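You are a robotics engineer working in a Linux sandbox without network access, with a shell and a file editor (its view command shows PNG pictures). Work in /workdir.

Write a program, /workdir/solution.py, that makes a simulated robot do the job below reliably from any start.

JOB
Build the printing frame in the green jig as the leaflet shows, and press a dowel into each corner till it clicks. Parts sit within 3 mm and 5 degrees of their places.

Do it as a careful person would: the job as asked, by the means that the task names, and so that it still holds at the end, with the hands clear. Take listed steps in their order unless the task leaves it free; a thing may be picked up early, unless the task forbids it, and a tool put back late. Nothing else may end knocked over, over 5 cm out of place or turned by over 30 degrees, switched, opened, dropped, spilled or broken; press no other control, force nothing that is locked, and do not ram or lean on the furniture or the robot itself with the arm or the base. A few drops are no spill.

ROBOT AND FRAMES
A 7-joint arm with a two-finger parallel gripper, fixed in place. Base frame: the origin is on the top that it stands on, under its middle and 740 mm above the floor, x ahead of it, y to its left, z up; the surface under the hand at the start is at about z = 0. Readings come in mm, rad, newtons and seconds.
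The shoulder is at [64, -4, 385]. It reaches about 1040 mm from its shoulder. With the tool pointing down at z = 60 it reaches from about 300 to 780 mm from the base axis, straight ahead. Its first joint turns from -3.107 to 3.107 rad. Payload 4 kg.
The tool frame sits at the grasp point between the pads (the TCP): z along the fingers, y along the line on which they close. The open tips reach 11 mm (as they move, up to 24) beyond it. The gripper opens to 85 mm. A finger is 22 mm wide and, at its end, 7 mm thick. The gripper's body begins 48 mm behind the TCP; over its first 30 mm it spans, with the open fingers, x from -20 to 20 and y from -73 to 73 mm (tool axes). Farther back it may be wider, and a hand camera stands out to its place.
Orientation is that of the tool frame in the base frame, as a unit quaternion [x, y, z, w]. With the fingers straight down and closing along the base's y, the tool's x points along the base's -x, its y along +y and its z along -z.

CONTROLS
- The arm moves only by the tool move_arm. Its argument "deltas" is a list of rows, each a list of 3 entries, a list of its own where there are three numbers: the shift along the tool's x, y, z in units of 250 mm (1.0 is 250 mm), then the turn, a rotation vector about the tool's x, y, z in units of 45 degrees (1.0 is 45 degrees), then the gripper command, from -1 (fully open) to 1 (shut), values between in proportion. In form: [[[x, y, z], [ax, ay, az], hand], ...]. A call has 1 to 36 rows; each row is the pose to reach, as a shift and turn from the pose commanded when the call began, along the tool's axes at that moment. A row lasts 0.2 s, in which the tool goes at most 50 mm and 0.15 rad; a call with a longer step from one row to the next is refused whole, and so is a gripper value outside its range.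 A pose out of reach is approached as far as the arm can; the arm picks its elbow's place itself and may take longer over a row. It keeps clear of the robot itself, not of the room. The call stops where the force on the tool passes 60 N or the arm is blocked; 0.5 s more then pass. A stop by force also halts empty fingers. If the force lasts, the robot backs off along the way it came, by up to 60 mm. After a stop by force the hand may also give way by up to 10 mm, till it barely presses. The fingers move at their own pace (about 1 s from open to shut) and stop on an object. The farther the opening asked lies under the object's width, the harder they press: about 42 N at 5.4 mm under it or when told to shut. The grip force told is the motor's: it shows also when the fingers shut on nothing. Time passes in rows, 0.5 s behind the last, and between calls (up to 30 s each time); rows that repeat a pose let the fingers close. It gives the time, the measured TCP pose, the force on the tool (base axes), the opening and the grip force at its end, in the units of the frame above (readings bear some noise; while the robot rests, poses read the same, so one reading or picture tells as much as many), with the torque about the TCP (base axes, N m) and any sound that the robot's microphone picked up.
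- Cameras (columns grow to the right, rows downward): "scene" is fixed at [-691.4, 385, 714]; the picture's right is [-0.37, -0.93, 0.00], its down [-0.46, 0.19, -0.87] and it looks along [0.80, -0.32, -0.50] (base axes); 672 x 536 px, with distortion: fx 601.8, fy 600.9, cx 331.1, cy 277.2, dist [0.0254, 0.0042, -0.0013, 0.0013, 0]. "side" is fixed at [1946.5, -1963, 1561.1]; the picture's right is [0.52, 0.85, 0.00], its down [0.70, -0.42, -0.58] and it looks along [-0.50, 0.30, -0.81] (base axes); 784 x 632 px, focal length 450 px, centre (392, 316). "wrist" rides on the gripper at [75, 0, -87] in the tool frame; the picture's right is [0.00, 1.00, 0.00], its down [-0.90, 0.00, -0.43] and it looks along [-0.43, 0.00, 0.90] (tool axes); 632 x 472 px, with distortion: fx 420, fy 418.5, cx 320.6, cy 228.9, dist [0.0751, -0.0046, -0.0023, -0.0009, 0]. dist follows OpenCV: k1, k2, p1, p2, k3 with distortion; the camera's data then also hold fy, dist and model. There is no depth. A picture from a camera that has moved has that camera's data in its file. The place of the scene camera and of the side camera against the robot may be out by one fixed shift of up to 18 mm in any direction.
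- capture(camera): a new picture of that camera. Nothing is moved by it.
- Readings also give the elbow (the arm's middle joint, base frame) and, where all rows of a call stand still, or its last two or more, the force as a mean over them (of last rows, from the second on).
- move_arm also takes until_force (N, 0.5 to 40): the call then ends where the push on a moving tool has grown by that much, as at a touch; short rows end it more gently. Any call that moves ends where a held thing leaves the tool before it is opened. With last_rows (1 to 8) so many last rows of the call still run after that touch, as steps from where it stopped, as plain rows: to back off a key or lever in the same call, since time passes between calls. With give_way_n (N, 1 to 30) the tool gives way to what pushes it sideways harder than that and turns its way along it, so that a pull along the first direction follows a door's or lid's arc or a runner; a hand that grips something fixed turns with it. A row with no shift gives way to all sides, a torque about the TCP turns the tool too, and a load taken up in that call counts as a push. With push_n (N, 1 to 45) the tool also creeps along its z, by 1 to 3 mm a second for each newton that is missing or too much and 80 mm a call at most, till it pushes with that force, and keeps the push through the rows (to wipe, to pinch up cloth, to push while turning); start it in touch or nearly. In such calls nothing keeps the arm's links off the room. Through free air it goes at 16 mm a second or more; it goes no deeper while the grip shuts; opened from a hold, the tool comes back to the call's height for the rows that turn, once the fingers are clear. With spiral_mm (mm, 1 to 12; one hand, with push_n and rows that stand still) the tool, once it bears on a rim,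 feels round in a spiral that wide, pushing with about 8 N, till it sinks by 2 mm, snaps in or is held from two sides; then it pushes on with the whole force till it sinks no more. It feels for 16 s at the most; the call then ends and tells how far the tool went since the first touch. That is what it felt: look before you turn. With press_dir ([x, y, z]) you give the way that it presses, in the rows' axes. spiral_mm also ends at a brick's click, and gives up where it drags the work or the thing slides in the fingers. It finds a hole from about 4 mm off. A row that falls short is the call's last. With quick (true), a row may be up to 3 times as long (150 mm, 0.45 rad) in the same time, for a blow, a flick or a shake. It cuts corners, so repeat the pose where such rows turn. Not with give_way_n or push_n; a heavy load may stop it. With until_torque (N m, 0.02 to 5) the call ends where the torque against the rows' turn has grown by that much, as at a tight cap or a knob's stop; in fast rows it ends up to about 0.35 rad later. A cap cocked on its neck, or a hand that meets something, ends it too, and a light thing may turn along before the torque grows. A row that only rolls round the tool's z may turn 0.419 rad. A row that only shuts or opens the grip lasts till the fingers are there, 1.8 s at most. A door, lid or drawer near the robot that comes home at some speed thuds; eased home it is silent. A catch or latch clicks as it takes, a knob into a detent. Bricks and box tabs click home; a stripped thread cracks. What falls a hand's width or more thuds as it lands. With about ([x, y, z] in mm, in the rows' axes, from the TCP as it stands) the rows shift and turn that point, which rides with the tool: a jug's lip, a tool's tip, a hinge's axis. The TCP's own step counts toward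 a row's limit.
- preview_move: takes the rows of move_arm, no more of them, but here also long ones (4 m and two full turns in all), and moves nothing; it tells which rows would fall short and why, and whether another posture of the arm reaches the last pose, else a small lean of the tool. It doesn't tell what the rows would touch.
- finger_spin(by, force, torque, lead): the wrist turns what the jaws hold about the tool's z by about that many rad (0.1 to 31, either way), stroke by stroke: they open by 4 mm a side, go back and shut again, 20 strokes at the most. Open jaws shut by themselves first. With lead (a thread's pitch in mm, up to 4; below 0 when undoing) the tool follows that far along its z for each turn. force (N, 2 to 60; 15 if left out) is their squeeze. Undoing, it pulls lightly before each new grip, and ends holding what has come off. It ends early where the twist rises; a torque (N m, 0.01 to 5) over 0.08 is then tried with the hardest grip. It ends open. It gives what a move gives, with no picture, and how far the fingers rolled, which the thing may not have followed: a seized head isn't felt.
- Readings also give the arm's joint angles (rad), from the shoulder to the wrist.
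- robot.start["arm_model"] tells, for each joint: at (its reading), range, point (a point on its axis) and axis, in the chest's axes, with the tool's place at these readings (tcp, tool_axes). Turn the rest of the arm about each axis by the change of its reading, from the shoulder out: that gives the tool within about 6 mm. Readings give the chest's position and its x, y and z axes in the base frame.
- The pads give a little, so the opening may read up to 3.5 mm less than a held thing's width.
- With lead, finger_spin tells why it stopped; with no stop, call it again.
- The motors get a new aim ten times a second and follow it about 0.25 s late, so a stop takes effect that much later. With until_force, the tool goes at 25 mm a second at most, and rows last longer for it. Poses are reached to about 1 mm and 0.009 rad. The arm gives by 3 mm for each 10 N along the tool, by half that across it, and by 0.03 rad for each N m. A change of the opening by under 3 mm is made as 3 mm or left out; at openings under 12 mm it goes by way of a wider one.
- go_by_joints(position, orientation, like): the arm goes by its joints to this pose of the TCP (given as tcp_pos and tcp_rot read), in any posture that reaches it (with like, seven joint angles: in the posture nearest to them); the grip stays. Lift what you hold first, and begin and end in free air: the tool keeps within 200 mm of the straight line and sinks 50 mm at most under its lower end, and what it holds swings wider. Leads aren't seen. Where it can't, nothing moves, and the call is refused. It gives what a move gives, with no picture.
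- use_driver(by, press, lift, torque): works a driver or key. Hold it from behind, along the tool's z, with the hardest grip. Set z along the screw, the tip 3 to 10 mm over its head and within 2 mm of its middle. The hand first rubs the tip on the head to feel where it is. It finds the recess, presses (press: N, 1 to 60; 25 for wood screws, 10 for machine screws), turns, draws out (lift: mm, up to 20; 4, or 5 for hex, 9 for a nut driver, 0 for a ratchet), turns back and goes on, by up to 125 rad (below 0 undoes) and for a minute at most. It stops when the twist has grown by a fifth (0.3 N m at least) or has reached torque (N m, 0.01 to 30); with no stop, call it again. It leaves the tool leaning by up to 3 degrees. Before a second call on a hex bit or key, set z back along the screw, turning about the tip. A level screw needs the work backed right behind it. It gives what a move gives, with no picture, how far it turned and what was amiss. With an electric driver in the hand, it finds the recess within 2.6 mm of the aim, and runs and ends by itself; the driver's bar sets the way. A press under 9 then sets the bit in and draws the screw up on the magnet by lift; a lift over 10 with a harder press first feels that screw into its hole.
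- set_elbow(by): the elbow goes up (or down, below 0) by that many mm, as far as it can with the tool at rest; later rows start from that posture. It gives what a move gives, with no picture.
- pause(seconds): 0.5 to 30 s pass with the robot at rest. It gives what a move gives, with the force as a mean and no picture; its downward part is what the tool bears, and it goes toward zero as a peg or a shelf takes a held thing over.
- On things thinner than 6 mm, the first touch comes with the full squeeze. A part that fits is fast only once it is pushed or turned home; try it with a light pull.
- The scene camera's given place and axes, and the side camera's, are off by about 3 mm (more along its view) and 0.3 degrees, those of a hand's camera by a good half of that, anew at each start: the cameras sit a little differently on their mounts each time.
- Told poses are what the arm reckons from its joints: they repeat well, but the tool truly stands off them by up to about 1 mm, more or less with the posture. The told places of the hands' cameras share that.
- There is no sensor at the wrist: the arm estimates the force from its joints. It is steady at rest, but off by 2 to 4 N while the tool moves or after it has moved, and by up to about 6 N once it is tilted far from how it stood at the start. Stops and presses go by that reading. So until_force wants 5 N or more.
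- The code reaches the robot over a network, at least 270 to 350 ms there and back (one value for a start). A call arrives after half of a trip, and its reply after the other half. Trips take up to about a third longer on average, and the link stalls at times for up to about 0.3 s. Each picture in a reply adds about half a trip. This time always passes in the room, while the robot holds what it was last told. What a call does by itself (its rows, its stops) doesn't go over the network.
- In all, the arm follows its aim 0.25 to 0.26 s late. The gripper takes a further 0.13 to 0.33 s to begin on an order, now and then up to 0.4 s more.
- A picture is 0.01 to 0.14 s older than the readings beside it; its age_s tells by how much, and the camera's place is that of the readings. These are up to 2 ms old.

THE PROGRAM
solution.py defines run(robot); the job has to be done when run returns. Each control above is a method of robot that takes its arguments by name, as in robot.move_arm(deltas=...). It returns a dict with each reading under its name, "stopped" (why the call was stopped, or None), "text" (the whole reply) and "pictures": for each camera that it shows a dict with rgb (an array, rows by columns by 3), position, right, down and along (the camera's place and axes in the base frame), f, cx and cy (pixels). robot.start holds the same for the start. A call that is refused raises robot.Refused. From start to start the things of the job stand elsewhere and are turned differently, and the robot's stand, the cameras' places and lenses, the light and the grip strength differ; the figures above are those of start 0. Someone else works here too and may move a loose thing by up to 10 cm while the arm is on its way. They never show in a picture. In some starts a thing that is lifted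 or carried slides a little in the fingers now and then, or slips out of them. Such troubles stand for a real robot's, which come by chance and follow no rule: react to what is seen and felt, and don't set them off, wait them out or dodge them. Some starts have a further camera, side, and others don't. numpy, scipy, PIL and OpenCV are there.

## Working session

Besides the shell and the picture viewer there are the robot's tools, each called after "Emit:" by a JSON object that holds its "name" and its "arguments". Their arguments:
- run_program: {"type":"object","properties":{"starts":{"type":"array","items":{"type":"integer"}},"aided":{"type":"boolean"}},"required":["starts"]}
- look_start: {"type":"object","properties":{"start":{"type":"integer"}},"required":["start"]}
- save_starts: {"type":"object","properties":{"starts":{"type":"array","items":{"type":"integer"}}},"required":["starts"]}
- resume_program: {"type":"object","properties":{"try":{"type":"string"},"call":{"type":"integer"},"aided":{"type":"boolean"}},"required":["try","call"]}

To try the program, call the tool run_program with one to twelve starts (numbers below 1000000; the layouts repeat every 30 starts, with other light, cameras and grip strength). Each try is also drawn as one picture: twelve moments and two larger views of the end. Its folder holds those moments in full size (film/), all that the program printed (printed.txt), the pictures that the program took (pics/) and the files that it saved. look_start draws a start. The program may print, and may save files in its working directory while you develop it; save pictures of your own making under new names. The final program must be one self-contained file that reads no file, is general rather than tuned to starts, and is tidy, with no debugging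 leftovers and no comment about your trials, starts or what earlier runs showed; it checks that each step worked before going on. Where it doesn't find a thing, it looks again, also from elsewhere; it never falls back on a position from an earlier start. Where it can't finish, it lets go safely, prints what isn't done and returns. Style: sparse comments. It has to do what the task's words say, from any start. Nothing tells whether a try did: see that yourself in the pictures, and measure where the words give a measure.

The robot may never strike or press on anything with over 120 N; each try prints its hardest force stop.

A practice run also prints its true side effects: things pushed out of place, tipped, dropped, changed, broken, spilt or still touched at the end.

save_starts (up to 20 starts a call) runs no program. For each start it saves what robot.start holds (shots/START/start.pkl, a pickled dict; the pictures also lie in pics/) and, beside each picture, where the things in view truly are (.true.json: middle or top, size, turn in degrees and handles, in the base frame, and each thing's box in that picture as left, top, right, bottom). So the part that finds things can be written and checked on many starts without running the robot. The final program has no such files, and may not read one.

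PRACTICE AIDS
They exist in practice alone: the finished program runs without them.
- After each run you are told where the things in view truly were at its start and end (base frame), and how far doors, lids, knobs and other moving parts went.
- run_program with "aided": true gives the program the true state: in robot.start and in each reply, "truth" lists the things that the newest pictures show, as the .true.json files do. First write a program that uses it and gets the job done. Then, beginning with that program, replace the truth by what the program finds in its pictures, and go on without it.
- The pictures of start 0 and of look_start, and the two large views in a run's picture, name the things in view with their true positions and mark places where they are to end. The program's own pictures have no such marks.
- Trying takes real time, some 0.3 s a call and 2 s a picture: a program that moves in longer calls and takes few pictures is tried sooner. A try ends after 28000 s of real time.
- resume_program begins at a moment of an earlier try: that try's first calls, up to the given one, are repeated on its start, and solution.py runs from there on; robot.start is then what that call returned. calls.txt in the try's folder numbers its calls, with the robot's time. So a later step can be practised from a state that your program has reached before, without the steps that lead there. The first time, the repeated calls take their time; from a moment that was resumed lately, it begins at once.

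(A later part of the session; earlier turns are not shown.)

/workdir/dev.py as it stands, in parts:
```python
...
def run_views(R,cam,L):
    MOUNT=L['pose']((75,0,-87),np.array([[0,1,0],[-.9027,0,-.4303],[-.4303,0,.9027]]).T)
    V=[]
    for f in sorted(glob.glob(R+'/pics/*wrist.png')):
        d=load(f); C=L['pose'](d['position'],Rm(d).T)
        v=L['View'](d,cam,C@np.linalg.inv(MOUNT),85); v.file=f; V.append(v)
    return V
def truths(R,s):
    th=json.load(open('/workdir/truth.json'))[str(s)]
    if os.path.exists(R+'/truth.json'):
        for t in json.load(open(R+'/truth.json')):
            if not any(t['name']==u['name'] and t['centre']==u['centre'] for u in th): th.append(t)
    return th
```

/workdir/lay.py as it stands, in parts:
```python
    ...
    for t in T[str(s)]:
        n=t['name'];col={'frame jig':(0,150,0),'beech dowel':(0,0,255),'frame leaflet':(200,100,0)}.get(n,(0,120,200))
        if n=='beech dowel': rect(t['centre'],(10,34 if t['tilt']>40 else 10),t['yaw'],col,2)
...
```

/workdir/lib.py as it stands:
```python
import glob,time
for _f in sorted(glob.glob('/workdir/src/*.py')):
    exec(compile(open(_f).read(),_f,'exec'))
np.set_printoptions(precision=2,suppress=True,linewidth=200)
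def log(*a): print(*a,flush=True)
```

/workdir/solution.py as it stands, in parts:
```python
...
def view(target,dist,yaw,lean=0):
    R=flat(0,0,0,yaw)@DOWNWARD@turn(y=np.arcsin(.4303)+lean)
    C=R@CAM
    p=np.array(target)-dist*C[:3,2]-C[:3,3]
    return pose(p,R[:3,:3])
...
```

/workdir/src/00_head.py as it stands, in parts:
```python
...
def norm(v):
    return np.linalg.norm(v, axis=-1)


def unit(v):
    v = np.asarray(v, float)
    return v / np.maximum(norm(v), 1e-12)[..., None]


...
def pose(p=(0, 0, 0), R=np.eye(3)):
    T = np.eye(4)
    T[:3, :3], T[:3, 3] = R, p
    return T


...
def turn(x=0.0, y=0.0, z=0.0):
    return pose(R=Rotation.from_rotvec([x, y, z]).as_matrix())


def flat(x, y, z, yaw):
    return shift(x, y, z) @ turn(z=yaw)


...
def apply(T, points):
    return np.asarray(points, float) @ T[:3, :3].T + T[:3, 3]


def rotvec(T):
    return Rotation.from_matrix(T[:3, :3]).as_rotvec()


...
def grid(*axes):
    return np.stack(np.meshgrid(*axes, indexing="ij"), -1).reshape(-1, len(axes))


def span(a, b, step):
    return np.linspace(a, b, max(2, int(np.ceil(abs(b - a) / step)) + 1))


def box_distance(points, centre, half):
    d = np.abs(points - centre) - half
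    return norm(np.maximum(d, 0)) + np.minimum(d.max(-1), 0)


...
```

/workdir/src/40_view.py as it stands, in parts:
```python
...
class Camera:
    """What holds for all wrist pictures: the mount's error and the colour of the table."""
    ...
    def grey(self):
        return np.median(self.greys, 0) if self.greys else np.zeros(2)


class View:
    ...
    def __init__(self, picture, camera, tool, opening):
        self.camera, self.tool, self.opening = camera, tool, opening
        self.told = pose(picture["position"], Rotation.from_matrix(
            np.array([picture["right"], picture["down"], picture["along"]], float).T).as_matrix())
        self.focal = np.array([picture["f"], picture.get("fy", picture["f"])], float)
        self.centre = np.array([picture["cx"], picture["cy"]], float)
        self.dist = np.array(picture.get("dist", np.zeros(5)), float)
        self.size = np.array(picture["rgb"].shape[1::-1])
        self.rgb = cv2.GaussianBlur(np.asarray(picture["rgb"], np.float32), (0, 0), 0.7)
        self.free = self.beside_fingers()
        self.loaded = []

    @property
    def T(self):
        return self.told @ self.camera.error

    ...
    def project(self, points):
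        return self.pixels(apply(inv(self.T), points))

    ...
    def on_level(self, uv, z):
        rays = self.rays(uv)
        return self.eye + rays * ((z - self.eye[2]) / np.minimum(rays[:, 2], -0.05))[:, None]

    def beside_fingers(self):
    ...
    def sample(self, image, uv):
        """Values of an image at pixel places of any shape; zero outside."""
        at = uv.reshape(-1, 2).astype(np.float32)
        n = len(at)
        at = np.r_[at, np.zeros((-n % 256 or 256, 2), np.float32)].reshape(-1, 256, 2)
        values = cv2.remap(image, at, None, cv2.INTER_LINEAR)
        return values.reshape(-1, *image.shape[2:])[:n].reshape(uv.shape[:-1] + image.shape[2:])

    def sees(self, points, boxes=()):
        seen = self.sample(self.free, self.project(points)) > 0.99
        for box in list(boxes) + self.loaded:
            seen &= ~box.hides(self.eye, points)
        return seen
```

View /workdir/v/a.png

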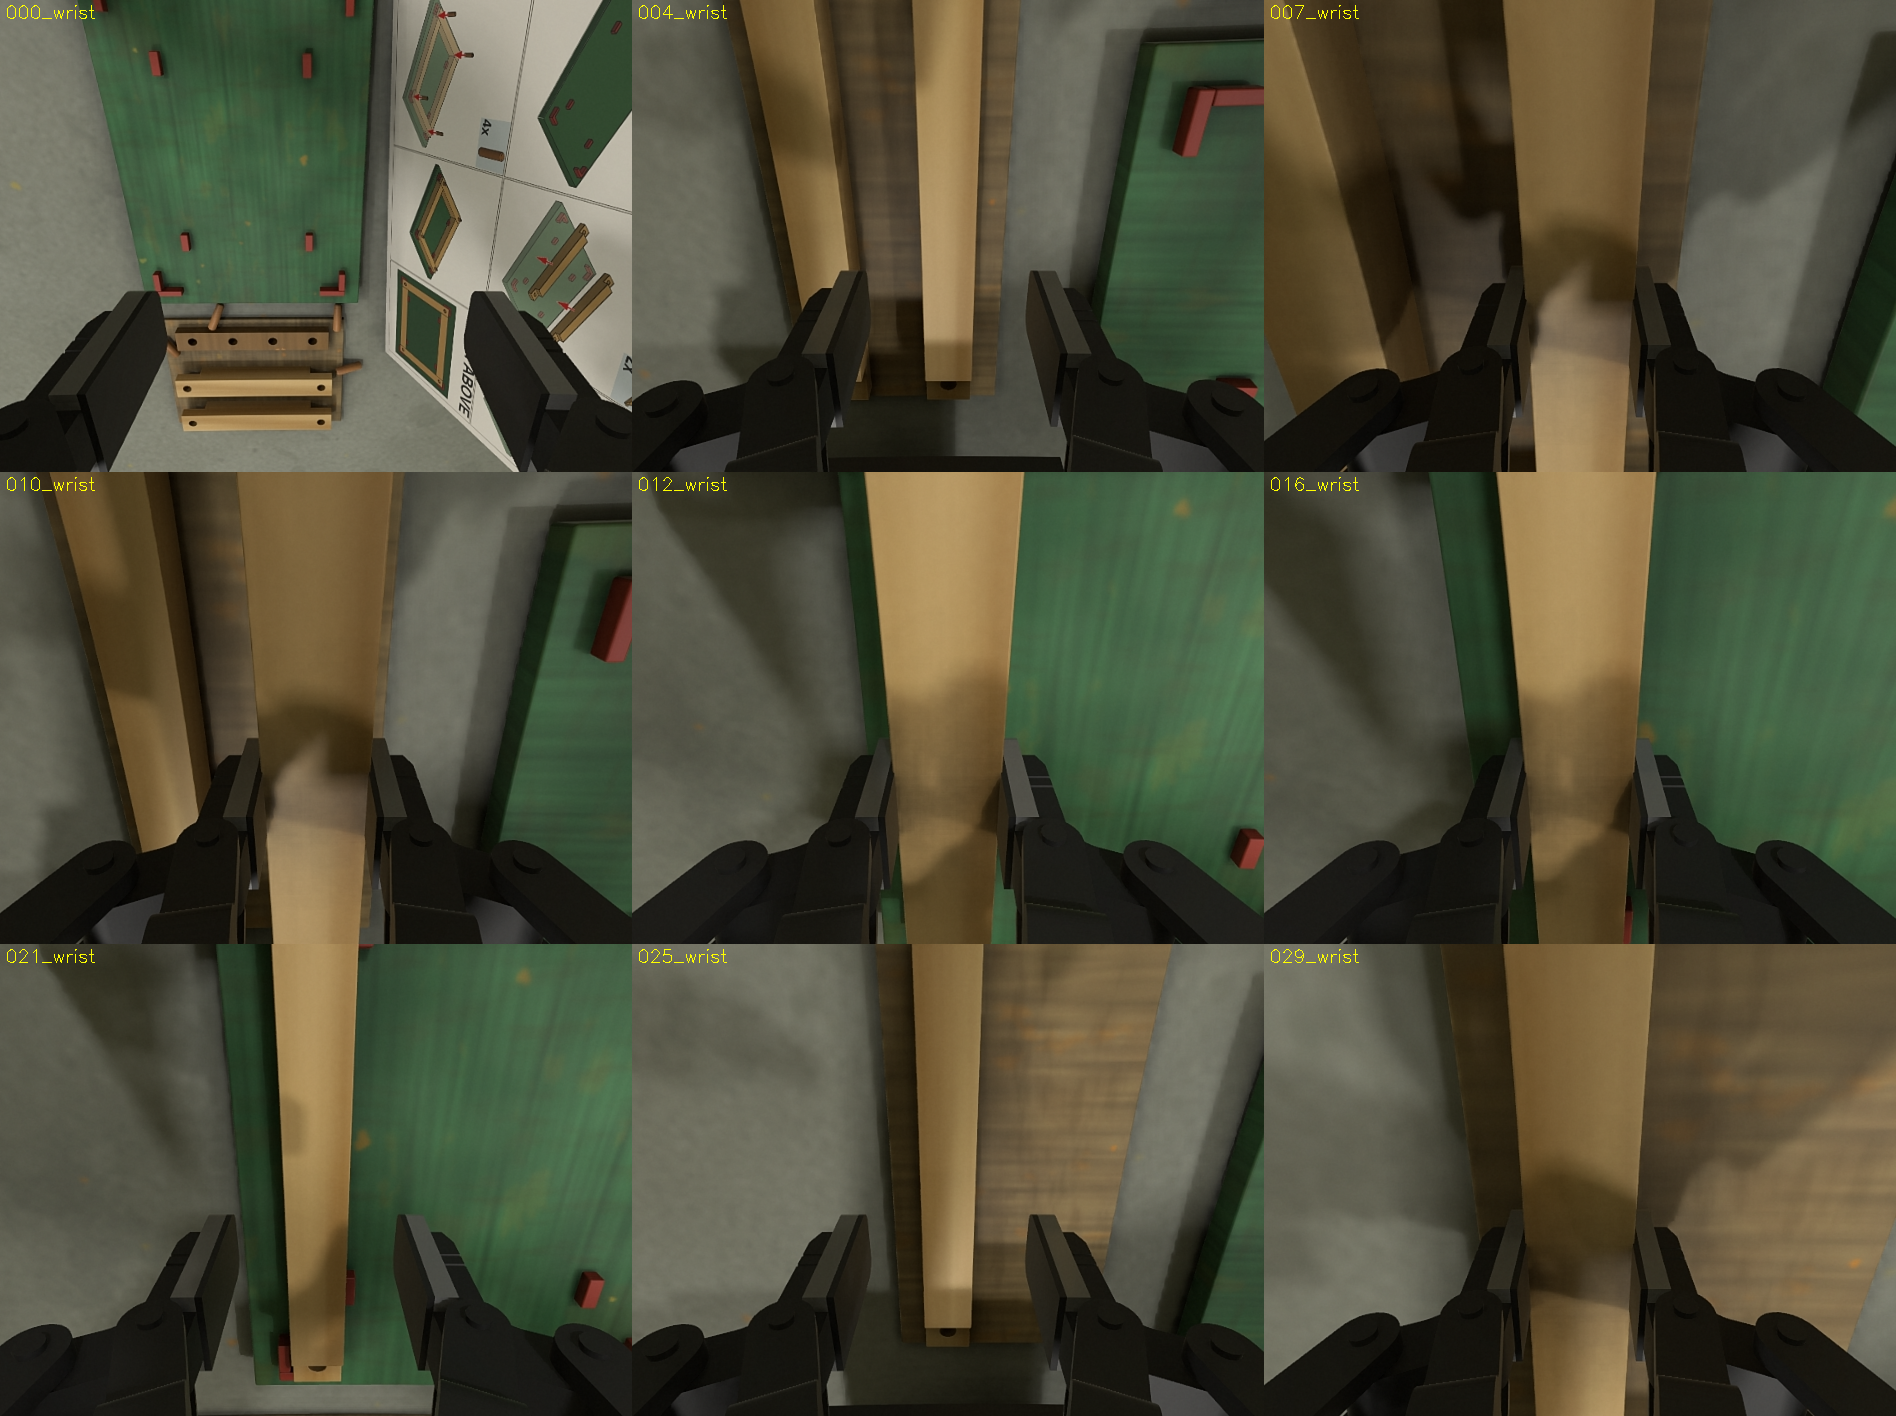

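```bash
cd /workdir; cat > t1.py <<'E'
exec(open('lib.py').read()); exec(open('dev.py').read())
rows=[]
for s in (0,2,3,4,6,8,9,5):
    R=f'runs/009_start{s}'; cam=Camera(); V=run_views(R,cam,globals()); th=truths(R,s)
    D=[t for t in th if t['name']=='beech dowel']; c=np.mean([t['centre'] for t in D],0)
    v=V[-1]; uv=v.project(c).astype(int)
    x0=np.clip(uv[0]-150,0,332); y0=np.clip(uv[1]-150,0,172)
    im=v.rgb[y0:y0+300,x0:x0+300]; l=np.log(cv2.GaussianBlur(im,(0,0),.7)+4)
    a=l[...,0]-l[...,1]; b=l[...,1]-l[...,2]
    m=(np.abs(a)<.1); a=a-np.median(a[m]); b=b-np.median(b[m])
    g=lambda x:np.repeat(np.clip(x,0,255)[...,None],3,2)
    rows.append(np.hstack([im[...,::-1]*1.3,g(a*600),g((a-.6*b)*1000+60)]))
cv2.imwrite('v/a.png',np.hstack([np.vstack(rows[:4]),np.vstack(rows[4:])]).clip(0,255).astype(np.uint8))
E
python3 t1.py
```

```text
(no output)
```

View /workdir/v/a.png

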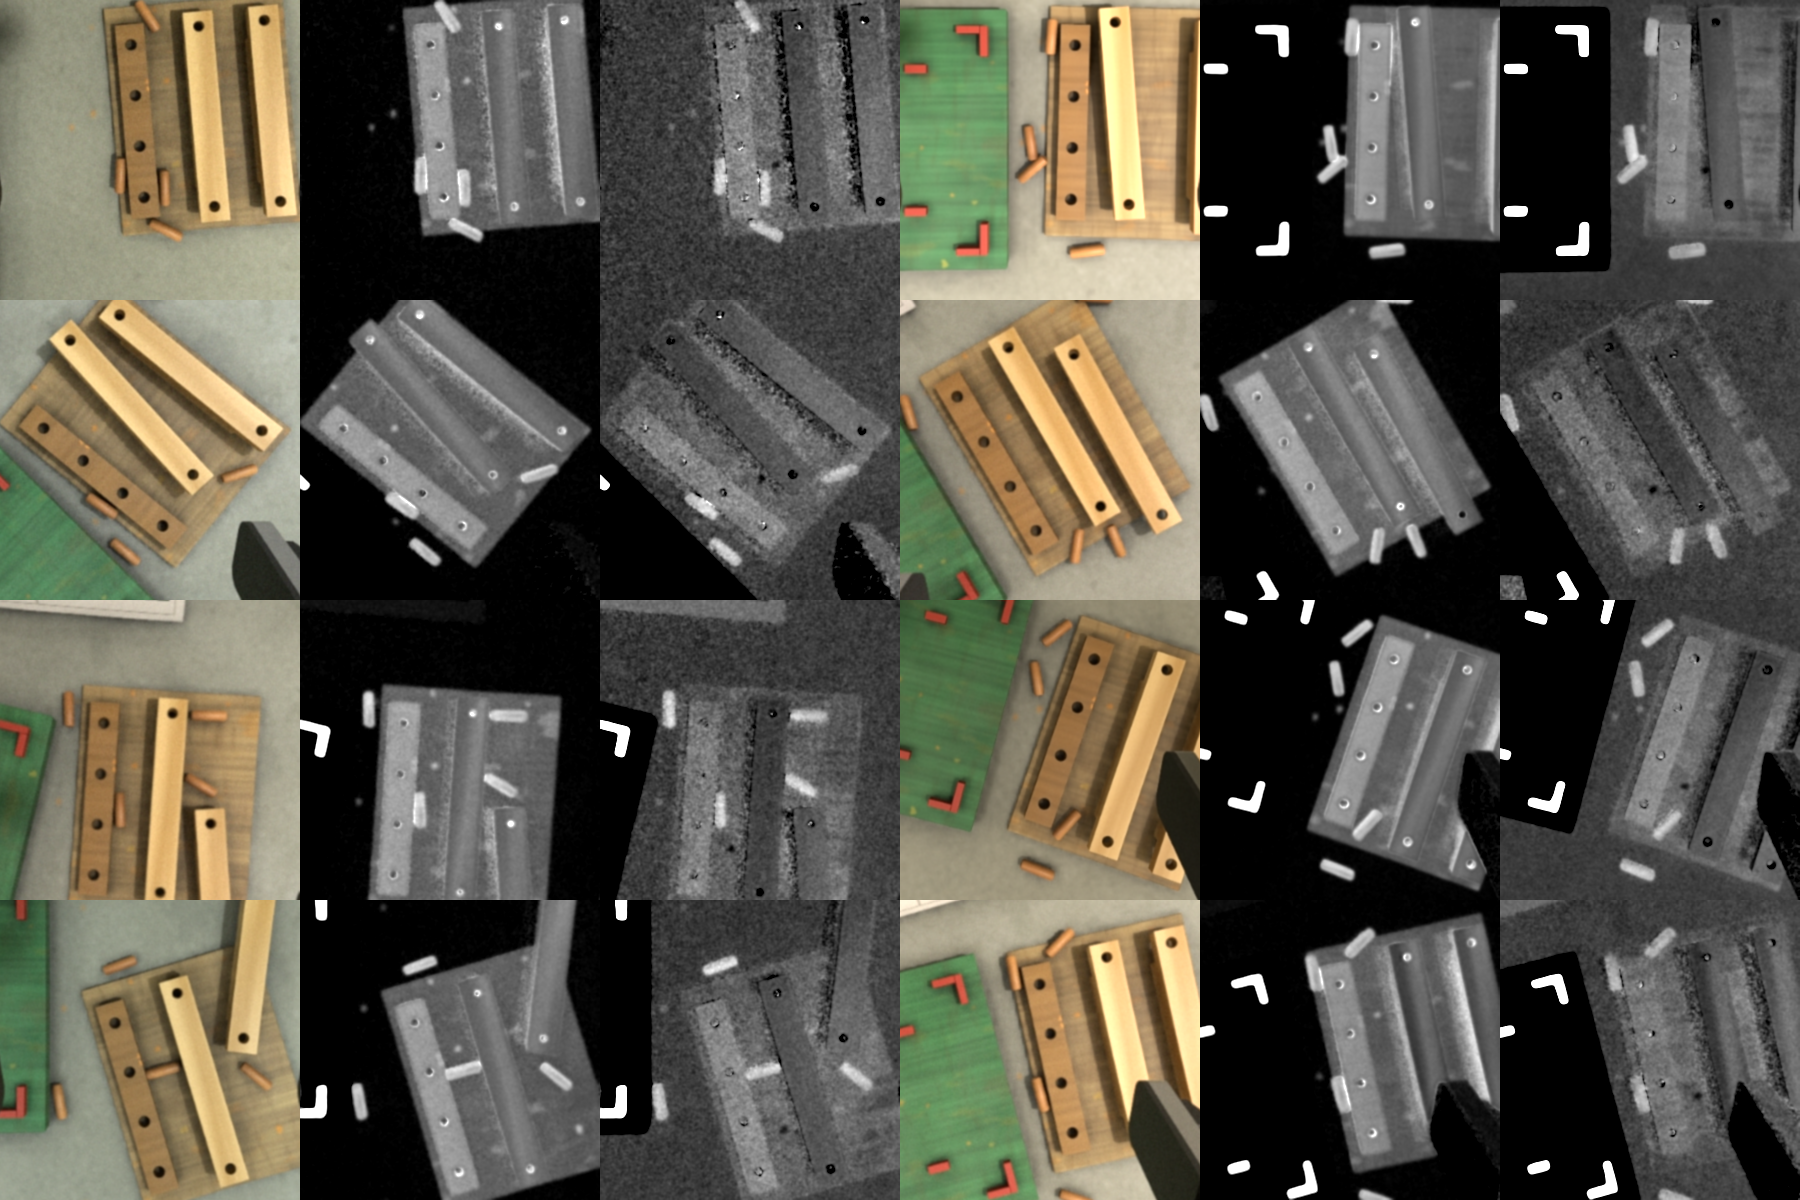

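```bash
cd /workdir; cat > src/10_parts.py <<'E'

# ---------------------------------------------------------------- parts

DECK, STOP_TOP = 20.0, 31.0
BAR_WIDTH, BAR_HEIGHT, LAP = 28.0, 24.0, 28.5
HOLE_RADIUS = 5.4
FRAME_TOP = DECK + BAR_HEIGHT
DOWEL_LENGTH, DOWEL_RADIUS = 34.0, 5.0
BOARD = 6.0
LEAFLET_SLOPE = np.arctan2(265, 193)

# Weights of red, green and blue that make a material stand out from what lies beside it.
GREEN, RED, PALE, WOOD, BRIGHT = (-2, 2, 0), (1, -1, 0), (1.2, 0, -0.4), (1.5, 0, -1.5), (0.3, 0.4, 0.3)
DARK, PINK = (-0.3, -0.4, -0.3), (3, -3.6, 0.3)


class Box:
    """A box with rounded edges, for collisions and lines of sight."""

    def __init__(self, T, half, radius=0.0):
        self.T, self.half, self.radius = T, np.array(half, float), radius

    def moved(self, T):
        return Box(T @ self.T, self.half, self.radius)

    def distance(self, points):
        return box_distance((points - self.T[:3, 3]) @ self.T[:3, :3], 0, self.half) - self.radius

    def hides(self, eye, points):
        R, half = self.T[:3, :3], self.half + 0.8 * self.radius - 0.2
        origin, ray = (eye - self.T[:3, 3]) @ R, (points - eye) @ R + 1e-9
        a, b = (-half - origin) / ray, (half - origin) / ray
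        near, far = np.minimum(a, b).max(-1), np.maximum(a, b).min(-1)
        return (near < far) & (near < 1) & (far > 0)


def block(x, y, z):
    low, high = np.sort(np.array([x, y, z], float), 1).T
    return Box(pose((low + high) / 2), (high - low) / 2)


class Shape:
    """A part in its own frame: its boxes, and points along the edges of its faces."""

    def __init__(self, *boxes):
        self.boxes = list(boxes)
        self.edges = np.zeros((0, 5, 3))
        self.outline = np.zeros(0, bool)

    def add(self, points, face, flank, signal, outline):
        along = unit(np.cross(face, flank))
        rows = np.stack(np.broadcast_arrays(points, along, face, flank, np.array(signal, float)), 1)
        self.edges = np.r_[self.edges, rows]
        self.outline = np.r_[self.outline, np.full(len(rows), outline)]

    def line(self, a, b, face, flank, signal, step, outline=False):
        length = norm(np.subtract(b, a))
        t = (span(1.5, length - 1.5, step) / length)[:, None]
        points = (1 - t) * a + t * np.array(b, float)
        self.add(points, np.array(face, float), np.array(flank, float), signal, outline)
        if outline:
            self.add(points, np.array(flank, float), np.array(face, float), signal, outline)

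    def rim(self, corners, z, face, signal, step, outline=False):
        """The edges of a level face, with its corners given counter-clockwise."""
        corners = np.c_[corners, np.full(len(corners), z)]
        for a, b in zip(corners, np.roll(corners, -1, 0)):
            self.line(a, b, face * UP, unit(np.cross(b - a, UP)), signal, step, outline)

    def prism(self, corners, low, high, signal, step):
        self.rim(corners, high, 1, signal, step, True)
        self.rim(corners, low, -1, signal, step, True)
        corners = np.c_[corners, np.zeros(len(corners))]
        for a, b, c in zip(np.roll(corners, 1, 0), corners, np.roll(corners, -1, 0)):
            if np.cross(b - a, c - b)[2] > 0:
                self.line(b + low * UP, b + high * UP, unit(np.cross(b - a, UP)), unit(np.cross(c - b, UP)),
                          signal, step, True)

    def hole(self, x, y, z, radius):
        ring = circle(20)
        self.add((x, y, z) + radius * ring, UP, -ring, PALE, False)


def circle(n, phase=0.0):
    a = (np.arange(n) + phase) * 2 * np.pi / n
    return np.c_[np.cos(a), np.sin(a), np.zeros(n)]


def rectangle(x, y):
    (a, b), (c, d) = sorted(x), sorted(y)
    return np.array([(a, c), (b, c), (b, d), (a, d)], float)


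def jig_shape():
    shape = Shape(block((-175, 175), (-125, 125), (0, DECK)))
    shape.prism(rectangle((-175, 175), (-125, 125)), 0, DECK, GREEN, 8)
    angle = np.array([(158, 108), (129, 108), (129, 101), (151, 101), (151, 79), (158, 79)], float)
    for u, v in grid([-1, 1], [-1, 1]):
        inner = (80 * u, 100 * u), (64 * v, 71 * v)
        shape.prism((angle * (u, v))[::u * v], DECK, STOP_TOP, RED, 2.5)
        shape.prism(rectangle(*inner), DECK, STOP_TOP, RED, 2.5)
        for x, y in (inner, ((129 * u, 158 * u), (101 * v, 108 * v)), ((151 * u, 158 * u), (79 * v, 108 * v))):
            shape.boxes.append(block(x, y, (DECK, STOP_TOP)))
    return shape


def bar_shape(length, laps_up):
    end, side, top = length / 2, BAR_WIDTH / 2, BAR_HEIGHT / 2
    shoulder, full = end - LAP, top if not laps_up else -top
    shape = Shape(block((-end, end), (-side, side), (0, full)), block((-shoulder, shoulder), (-side, side), (0, -full)))
    shape.length, shape.hole_at = length, end - side
    reach = shoulder if laps_up else end
    shape.rim(rectangle((-reach, reach), (-side, side)), top, 1, PALE, 3.5)
    for s in (-1, 1):
        shape.hole(s * shape.hole_at, 0, 0 if laps_up else top, HOLE_RADIUS)
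        if laps_up:
            shape.line((s * end, -side, 0), (s * end, side, 0), UP, (s, 0, 0), PALE, 3.5)
            for y in (-side, side):
                shape.line((s * shoulder, y, 0), (s * end, y, 0), UP, (0, np.sign(y), 0), PALE, 3.5)
    return shape


def dowel_shape():
    end, r, chamfer = DOWEL_LENGTH / 2, DOWEL_RADIUS, 1.0
    shape = Shape(Box(np.eye(4), (0, 0, end - 4), r))
    ring, left, right = circle(24), circle(24, -0.5), circle(24, 0.5)
    for z in span(2 - end, end - 2, 2):
        shape.add(r * ring + z * UP, left, right, PINK, True)
        shape.add(r * ring + z * UP, right, left, PINK, True)
    for s in (-1, 1):
        axis = np.tile(s * UP, (24, 1))
        bevel = unit(ring + axis)
        for points, a, b in (((r - chamfer) * ring + end * axis, axis, bevel),
                             (r * ring + (end - chamfer) * axis, bevel, ring)):
            shape.add(points, a, b, PINK, True)
            shape.add(points, b, a, PINK, True)
    return shape


def rack_shape():
    """The rack, with the board that it stands on."""
    shape = Shape(block((-30, 150), (-115, 115), (0, BOARD)), block((-14, 14), (-95, 95), (BOARD, 18)))
    shape.prism(rectangle((-30, 150), (-115, 115)), 0, BOARD, WOOD, 8)
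    shape.rim(rectangle((-14, 14), (-95, 95)), 18, 1, WOOD, 5)
    for y in (-75, -25, 25, 75):
        shape.hole(0, y, 18, 5.5)
    return shape


def leaflet_shape():
    shape = Shape(block((-212, 212), (-166, 166), (-162, 2)))
    shape.rim(rectangle((-210, 210), (-164, 164)), 0, 1, BRIGHT, 12)
    return shape


JIG, RACK, LEAFLET, DOWEL = jig_shape(), rack_shape(), leaflet_shape(), dowel_shape()
LONG, SHORT = bar_shape(300, True), bar_shape(200, False)


class Part:
    def __init__(self, shape, T):
        self.shape, self.T = shape, T

    @property
    def at(self):
        return self.T[:3, 3]

    @property
    def boxes(self):
        return [box.moved(self.T) for box in self.shape.boxes]

E
python3 - <<'E'
s=open('/workdir/src/40_view.py').read()
s=s.replace('''        self.rgb = cv2.GaussianBlur(np.asarray(picture["rgb"], np.float32), (0, 0), 0.7)
        self.free = self.beside_fingers()
        self.loaded = []
''','''        self.raw = cv2.GaussianBlur(np.asarray(picture["rgb"], np.float32), (0, 0), 0.7) + 4
        self.free = self.beside_fingers()
        self.loaded = []
        self.balanced = None

    @property
    def rgb(self):
        """Colours scaled so that the table is grey."""
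        if self.balanced is None:
            a, b = self.camera.grey()
            self.balanced = self.raw * np.exp([-a, 0, b]).astype(np.float32)
        return self.balanced

    def tones(self, blur=0.8):
        """Logarithms of red over green, green over blue, and green."""
        r, g, b = np.log(cv2.GaussianBlur(self.rgb, (0, 0), blur)).transpose(2, 0, 1)
        return r - g, g - b, g

    def note_grey(self):
        r, g, b = np.log(cv2.blur(self.raw, (5, 5))[::6, ::6]).reshape(-1, 3).T
        uv = grid(*[np.arange(0, n, 6) for n in self.size[::-1]])[:, ::-1]
        radius = norm(self.on_level(uv, 0)[:, :2])
        table = (np.abs(r - g) < 0.11) & (np.abs(g - b - 0.12) < 0.16) & (g > np.median(g) - 0.2) & (radius < 750)
        self.camera.greys += np.c_[r - g, g - b][table][::5].tolist()
''')
open('/workdir/src/40_view.py','w').write(s)
E
cat > src/45_fit.py <<'E'

# ---------------------------------------------------------------- fitting shapes to pictures

def twist(x):
    return pose(x[:3]) @ turn(*x[3:6])


class Match:
    """The picture's edges that lie across a shape's visible edge points."""

    def __init__(self, view, shape, T, reach, others=()):
        self.view = view
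        eye = apply(inv(T), view.eye)
        point, _, face, flank, _ = shape.edges.transpose(1, 0, 2)
        sight = unit(eye - point)
        facing, behind = (sight * face).sum(1), (sight * flank).sum(1)
        index = np.flatnonzero(np.where(shape.outline, (facing > 0) & (behind <= 0), facing > 0.15))
        points = apply(T, point[index] + 0.4 * sight[index])
        index = index[view.sees(points, [box.moved(T) for box in shape.boxes] + list(others))]
        point, along, face, flank, signal = shape.edges[index].transpose(1, 0, 2)
        uv = view.project(apply(T, point))
        tangent = view.project(apply(T, point + 0.5 * along)) - uv
        out = flank - face * (face * flank).sum(1, keepdims=True) + 1e-3 * face
        normal = unit(tangent[:, ::-1] * (1, -1))
        normal *= np.sign(((view.project(apply(T, point + 0.5 * unit(out))) - uv) * normal).sum(1))[:, None]
        scale = view.focal[0] / norm(eye - point)
        width = np.maximum(reach * scale, 2.0)
        offsets = np.arange(-1, 1.01, 0.5 / np.ceil(width.max(initial=2) + 2)) * np.ceil(width.max(initial=2) + 2)
        line = uv[:, None] + offsets[:, None] * normal[:, None]
        side = unit(tangent)[:, None] * np.clip(0.6 * scale, 0.7, 2)[:, None, None]
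        colours = sum(view.sample(view.rgb, line + k * side) for k in (-1, 0, 1)) / 3
        clear = ndimage.minimum_filter1d(view.sample(view.free, line), 9, axis=1) > 0.99
        drop = -2 * ndimage.gaussian_filter1d((colours * signal[:, None]).sum(2), 1.2, axis=1, order=1)
        light = colours.mean((1, 2))[:, None] + 10
        peak = clear & (np.abs(offsets) <= width[:, None]) & (drop > 0.025 * light)
        peak[:, 1:-1] &= (drop[:, 1:-1] >= drop[:, :-2]) & (drop[:, 1:-1] > drop[:, 2:])
        best = (peak * drop * np.exp(-0.7 * (offsets / width[:, None]) ** 2)).argmax(1).clip(1, len(offsets) - 2)
        rows = np.arange(len(best))
        a, b, c = drop[rows, best - 1], drop[rows, best], drop[rows, best + 1]
        found = peak[rows, best]
        offset = offsets[best] + 0.25 * (a - c) / np.minimum(a - 2 * b + c, -1e-6)
        self.expected = index[clear[:, len(offsets) // 2]]
        self.index, self.points, self.normal = index[found], point[found], normal[found]
        self.target = ((uv * normal).sum(1) + offset)[found]
        self.weight = np.clip(b / light[:, 0] / 0.1, 0.3, 1)[found]
        self.scale, self.width = scale[found], width[found]

    def misses(self, T):
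        """Pixels by which the shape at T lies outside the edges found."""
        return (self.view.project(apply(T, self.points)) * self.normal).sum(1) - self.target


def solve(misses, x, loose, weight, tolerance):
    """Robust least squares; x is in units of its prior spread. Also gives the spread that remains."""
    now = misses(x * loose)
    J = np.stack([misses((x + 0.01 * e) * loose) - now for e in np.eye(len(x))], 1) / 0.01
    step = np.zeros(len(x))
    for soften in (3, 2, 1.4, 1, 1, 1):
        w = weight / 0.5 ** 2 / (1 + ((now + J @ step) / (soften * tolerance)) ** 2) ** 2
        H = J.T @ (w[:, None] * J) + np.eye(len(x))
        step = -np.linalg.solve(H, J.T @ (w * now) + x)
    return x + step, np.sqrt(np.diag(np.linalg.inv(H))) * loose


class Fit:
    """Refines a shape's pose on the views. Each but the last may stand off a little, as the arm does."""

    def __init__(self, shape, T, views, loose, others=(), reaches=(6, 4, 2.5, 1.5, 1)):
        loose = np.r_[loose[:3], np.radians(loose[3:]), np.full(3 * len(views) - 3, 0.4)]
        x = np.zeros(len(loose))

        def poses(x):
            return [pose(offset) @ T @ twist(x) for offset in np.r_[x[6:], 0, 0, 0].reshape(-1, 3)]

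        def misses(x):
            return np.concatenate([m.misses(P) for m, P in zip(self.matches, poses(x))])

        for reach in reaches:
            self.matches = [Match(v, shape, P, reach, others) for v, P in zip(views, poses(x * loose))]
            weight, width, scale = (np.concatenate([getattr(m, name) for m in self.matches])
                                    for name in ("weight", "width", "scale"))
            x, spread = solve(misses, x, loose, weight, 0.4 * width)
        self.poses = poses(x * loose)
        self.T, self.spread = self.poses[-1], np.r_[spread[:3], np.degrees(spread[3:6])]
        hits = [np.abs(m.misses(P)) < np.maximum(0.7, 0.5 * m.scale) for m, P in zip(self.matches, self.poses)]
        self.hits = [m.index[hit] for m, hit in zip(self.matches, hits)]
        self.count = sum(len(hit) for hit in self.hits)
        self.share = self.count / max(sum(len(m.expected) for m in self.matches), 20)
        self.last_share = len(self.hits[-1]) / max(len(self.matches[-1].expected), 20)

E
cat >> dev.py <<'E'
def draw(v,fits,L,s=2,crop=None):
    im=cv2.resize(np.clip(v.raw*1.25,0,255).astype(np.uint8)[...,::-1],None,fx=s,fy=s,interpolation=cv2.INTER_CUBIC)
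    im=np.ascontiguousarray(im); cs=cv2.findContours((cv2.resize(v.free,None,fx=s,fy=s)<.5).astype(np.uint8),0,1)[0]; cv2.drawContours(im,cs,-1,(255,255,0),1)
    allp=[]
    for shape,f in fits:
        for m,P,h in zip(f.matches,f.poses,f.hits):
            if m.view is not v: continue
            for i in m.expected:
                p=(v.project(L['apply'](P,shape.edges[i,0]))+.5)*s-.5; allp.append(p)
                cv2.circle(im,tuple(np.round(p*16).astype(int)),16,(255,80,0) if i in h else (0,0,255),-1,cv2.LINE_AA,4)
    if crop and allp:
        c=np.mean(allp,0); im=cv2.getRectSubPix(im,(crop,crop),tuple(map(float,c)))
    return im
def tile(ims,cols,f='v/a.png'):
    ims=list(ims)+[np.zeros_like(ims[0])]*(-len(ims)%cols)
    cv2.imwrite(f,np.vstack([np.hstack(ims[i:i+cols]) for i in range(0,len(ims),cols)]))
E
cat > t1.py <<'E'
exec(open('lib.py').read()); exec(open('dev.py').read())
ims=[]
for R,s in (('runs/004_start0',0),):
    cam=Camera(); V=run_views(R,cam,globals()); th=truths(R,s)
    for v in V: v.note_grey()
    print(cam.grey())
    j=[t for t in th if t['name']=='frame jig'][0]; T=flat(*j['centre'][:2],0,j['yaw']*DEG)
    for v in V:
        t=time.time();f=Fit(JIG,T,[v],(10,10,3,.5,.5,3),STAND)
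        print(v.file[-13:],v.eye,f.count,'%.2f'%f.share,f.T[:3,3],np.degrees(rotvec(inv(T)@f.T)),f.spread,'%.2f'%(time.time()-t))
        if f.count>100: ims.append(draw(v,[(JIG,f)],globals(),1.5))
tile(ims[:4],2)
E
python3 t1.py
```

```text
[0.   0.14]
000_wrist.png [323.8 370.1 420.7] 131 0.83 [256.95 199.81   1.21] [ 0.65 -0.27  0.07] [0.13 0.14 0.68 0.33 0.22 0.03] 0.03
003_wrist.png [331.6 233.7 361.5] 108 0.70 [257.76 200.35  -0.9 ] [-0.2   0.46  0.22] [0.18 0.23 0.76 0.24 0.26 0.1 ] 0.03
006_wrist.png [260.2 284.1 281.6] 73 0.80 [257.94 199.61   0.12] [-0.36  0.59  0.22] [0.14 0.29 0.7  0.25 0.22 0.08] 0.03
008_wrist.png [400.2 284.5 281.9] 62 0.94 [255.55 202.59  -6.59] [0.02 0.63 0.03] [0.44 0.38 1.52 0.35 0.33 0.15] 0.03
011_wrist.png [400.2 176.6 387.5] 203 0.78 [257.58 201.4    1.17] [-0.36 -0.68  0.23] [0.14 0.09 0.52 0.09 0.19 0.05] 0.04
013_wrist.png [369.  249.9 409.4] 306 0.84 [257.7  200.2    1.01] [-0.05 -0.31  0.17] [0.06 0.05 0.13 0.08 0.08 0.02] 0.04
016_wrist.png [486.3 250.1 237.5] 0 0.00 [258. 201.   0.] [0. 0. 0.] [10.  10.   3.   0.5  0.5  3. ] 0.03
018_wrist.png [446.  200.4 167.6] 0 0.00 [258. 201.   0.] [0. 0. 0.] [10.  10.   3.   0.5  0.5  3. ] 0.03
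020_wrist.png [256.7 329.8 207.6] 106 0.82 [257.53 201.06  -0.58] [ 0.97 -0.45 -0.13] [0.1  0.19 0.46 0.15 0.16 0.09] 0.04
```

View /workdir/v/a.png

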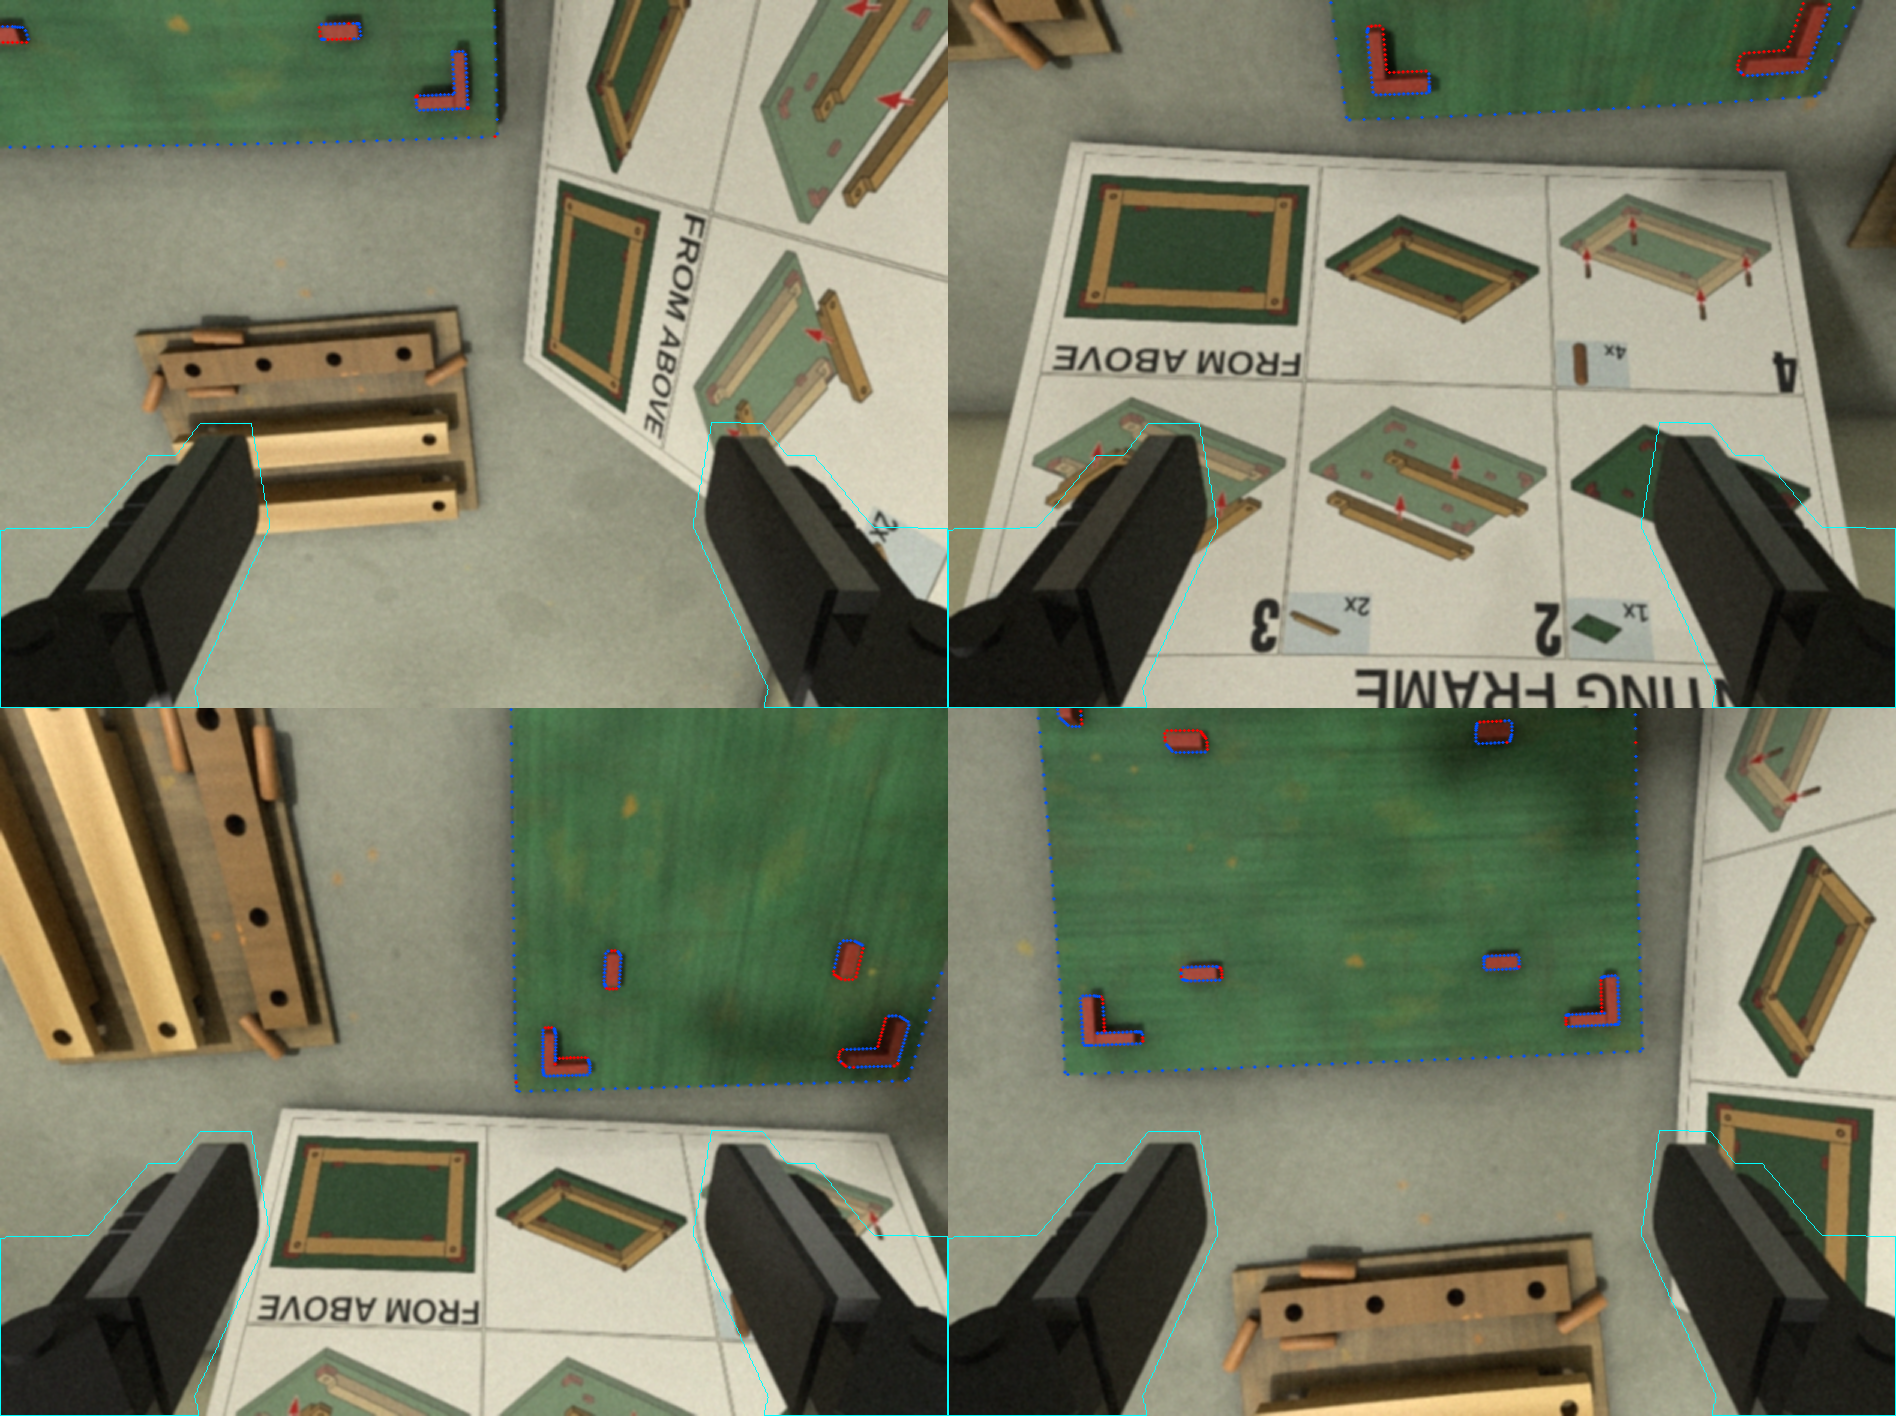

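```bash
cd /workdir; python3 - <<'E'
s=open('/workdir/src/10_parts.py').read()
a=s.index('    def line(self'); b=s.index('    def hole(')
s=s[:a]+'''    def line(self, a, b, face, flank, signal, step):
        length = norm(np.subtract(b, a))
        t = (span(2, length - 2, step) / length)[:, None]
        self.add((1 - t) * a + t * np.array(b, float), np.array(face, float), np.array(flank, float), signal)

    def rim(self, corners, z, signal, step):
        """The edges of a top face, with its corners given counter-clockwise."""
        corners = np.c_[corners, np.full(len(corners), z)]
        for a, b in zip(corners, np.roll(corners, -1, 0)):
            self.line(a, b, UP, unit(np.cross(b - a, UP)), signal, step)

'''+s[b:]
s=s.replace('signal, outline):','signal, outline=False):').replace('-ring, PALE, False)','-ring, PALE)')
s=s.replace('shape.prism(rectangle((-175, 175), (-125, 125)), 0, DECK, GREEN, 8)','shape.rim(rectangle((-175, 175), (-125, 125)), DECK, GREEN, 8)')
s=s.replace('shape.prism((angle * (u, v))[::u * v], DECK, STOP_TOP, RED, 2.5)','shape.rim((angle * (u, v))[::u * v], STOP_TOP, RED, 2.5)')
s=s.replace('shape.prism(rectangle(*inner), DECK, STOP_TOP, RED, 2.5)','shape.rim(rectangle(*inner), STOP_TOP, RED, 2.5)')
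s=s.replace('top, 1, PALE','top, PALE').replace('shape.prism(rectangle((-30, 150), (-115, 115)), 0, BOARD, WOOD, 8)','shape.rim(rectangle((-30, 150), (-115, 115)), BOARD, WOOD, 8)').replace('18, 1, WOOD','18, WOOD').replace('0, 1, BRIGHT','0, BRIGHT')
s=s.replace('(-2, 2, 0), (1, -1, 0),','(-2, 2, 0), (1, -0.2, 0),')
open('/workdir/src/10_parts.py','w').write(s)
E
cat > t1.py <<'E'
exec(open('lib.py').read()); exec(open('dev.py').read())
def ramp(x,a,b): return np.clip((x-a)/(b-a),0,1)
ims=[]
for s in (0,1,4,7):
    R=f'runs/009_start{s}'; cam=Camera(); V=run_views(R,cam,globals())[:6]; th=truths(R,s)
    for v in V: v.note_grey()
    P=grid(np.arange(900,-400,-3.),np.arange(-400,900,3.),[24])[:,[1,0,2]]; n=434
    acc=np.zeros((len(P),4));W=np.zeros(len(P))
    for v in V:
        a,b,g=v.tones(); 
        tab=np.median(g[(abs(a)<.06)&(abs(b)<.1)&(v.free>0)&(g>np.median(g)-.2)])
        wood=ramp(a,.09,.14)*ramp(a,.5,.4)*ramp(b,.05,.12)
        bar=wood*ramp(b-a,.05,.09)
        a2,b2,_=v.tones(2)
        paper=ramp(a2-b2,.02,.05)*ramp(a2,.1,.07)*ramp(g-tab,-.3,-.1)
        F=np.dstack([paper,ramp(-a,.15,.25),bar,wood]).astype(np.float32)
        w=v.sees(P,STAND)*1.; acc+=v.sample(F,v.project(P))*w[:,None]; W+=w
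    m=(acc/np.maximum(W,1)[:,None]).reshape(n,n,4); im=m[...,:3]*255+m[...,3:]*60; im[W.reshape(n,n)==0]=40
    ims.append(cv2.resize(im.clip(0,255).astype(np.uint8),None,fx=1.5,fy=1.5))
tile(ims,2)
E
python3 t1.py
```

```text
(no output)
```

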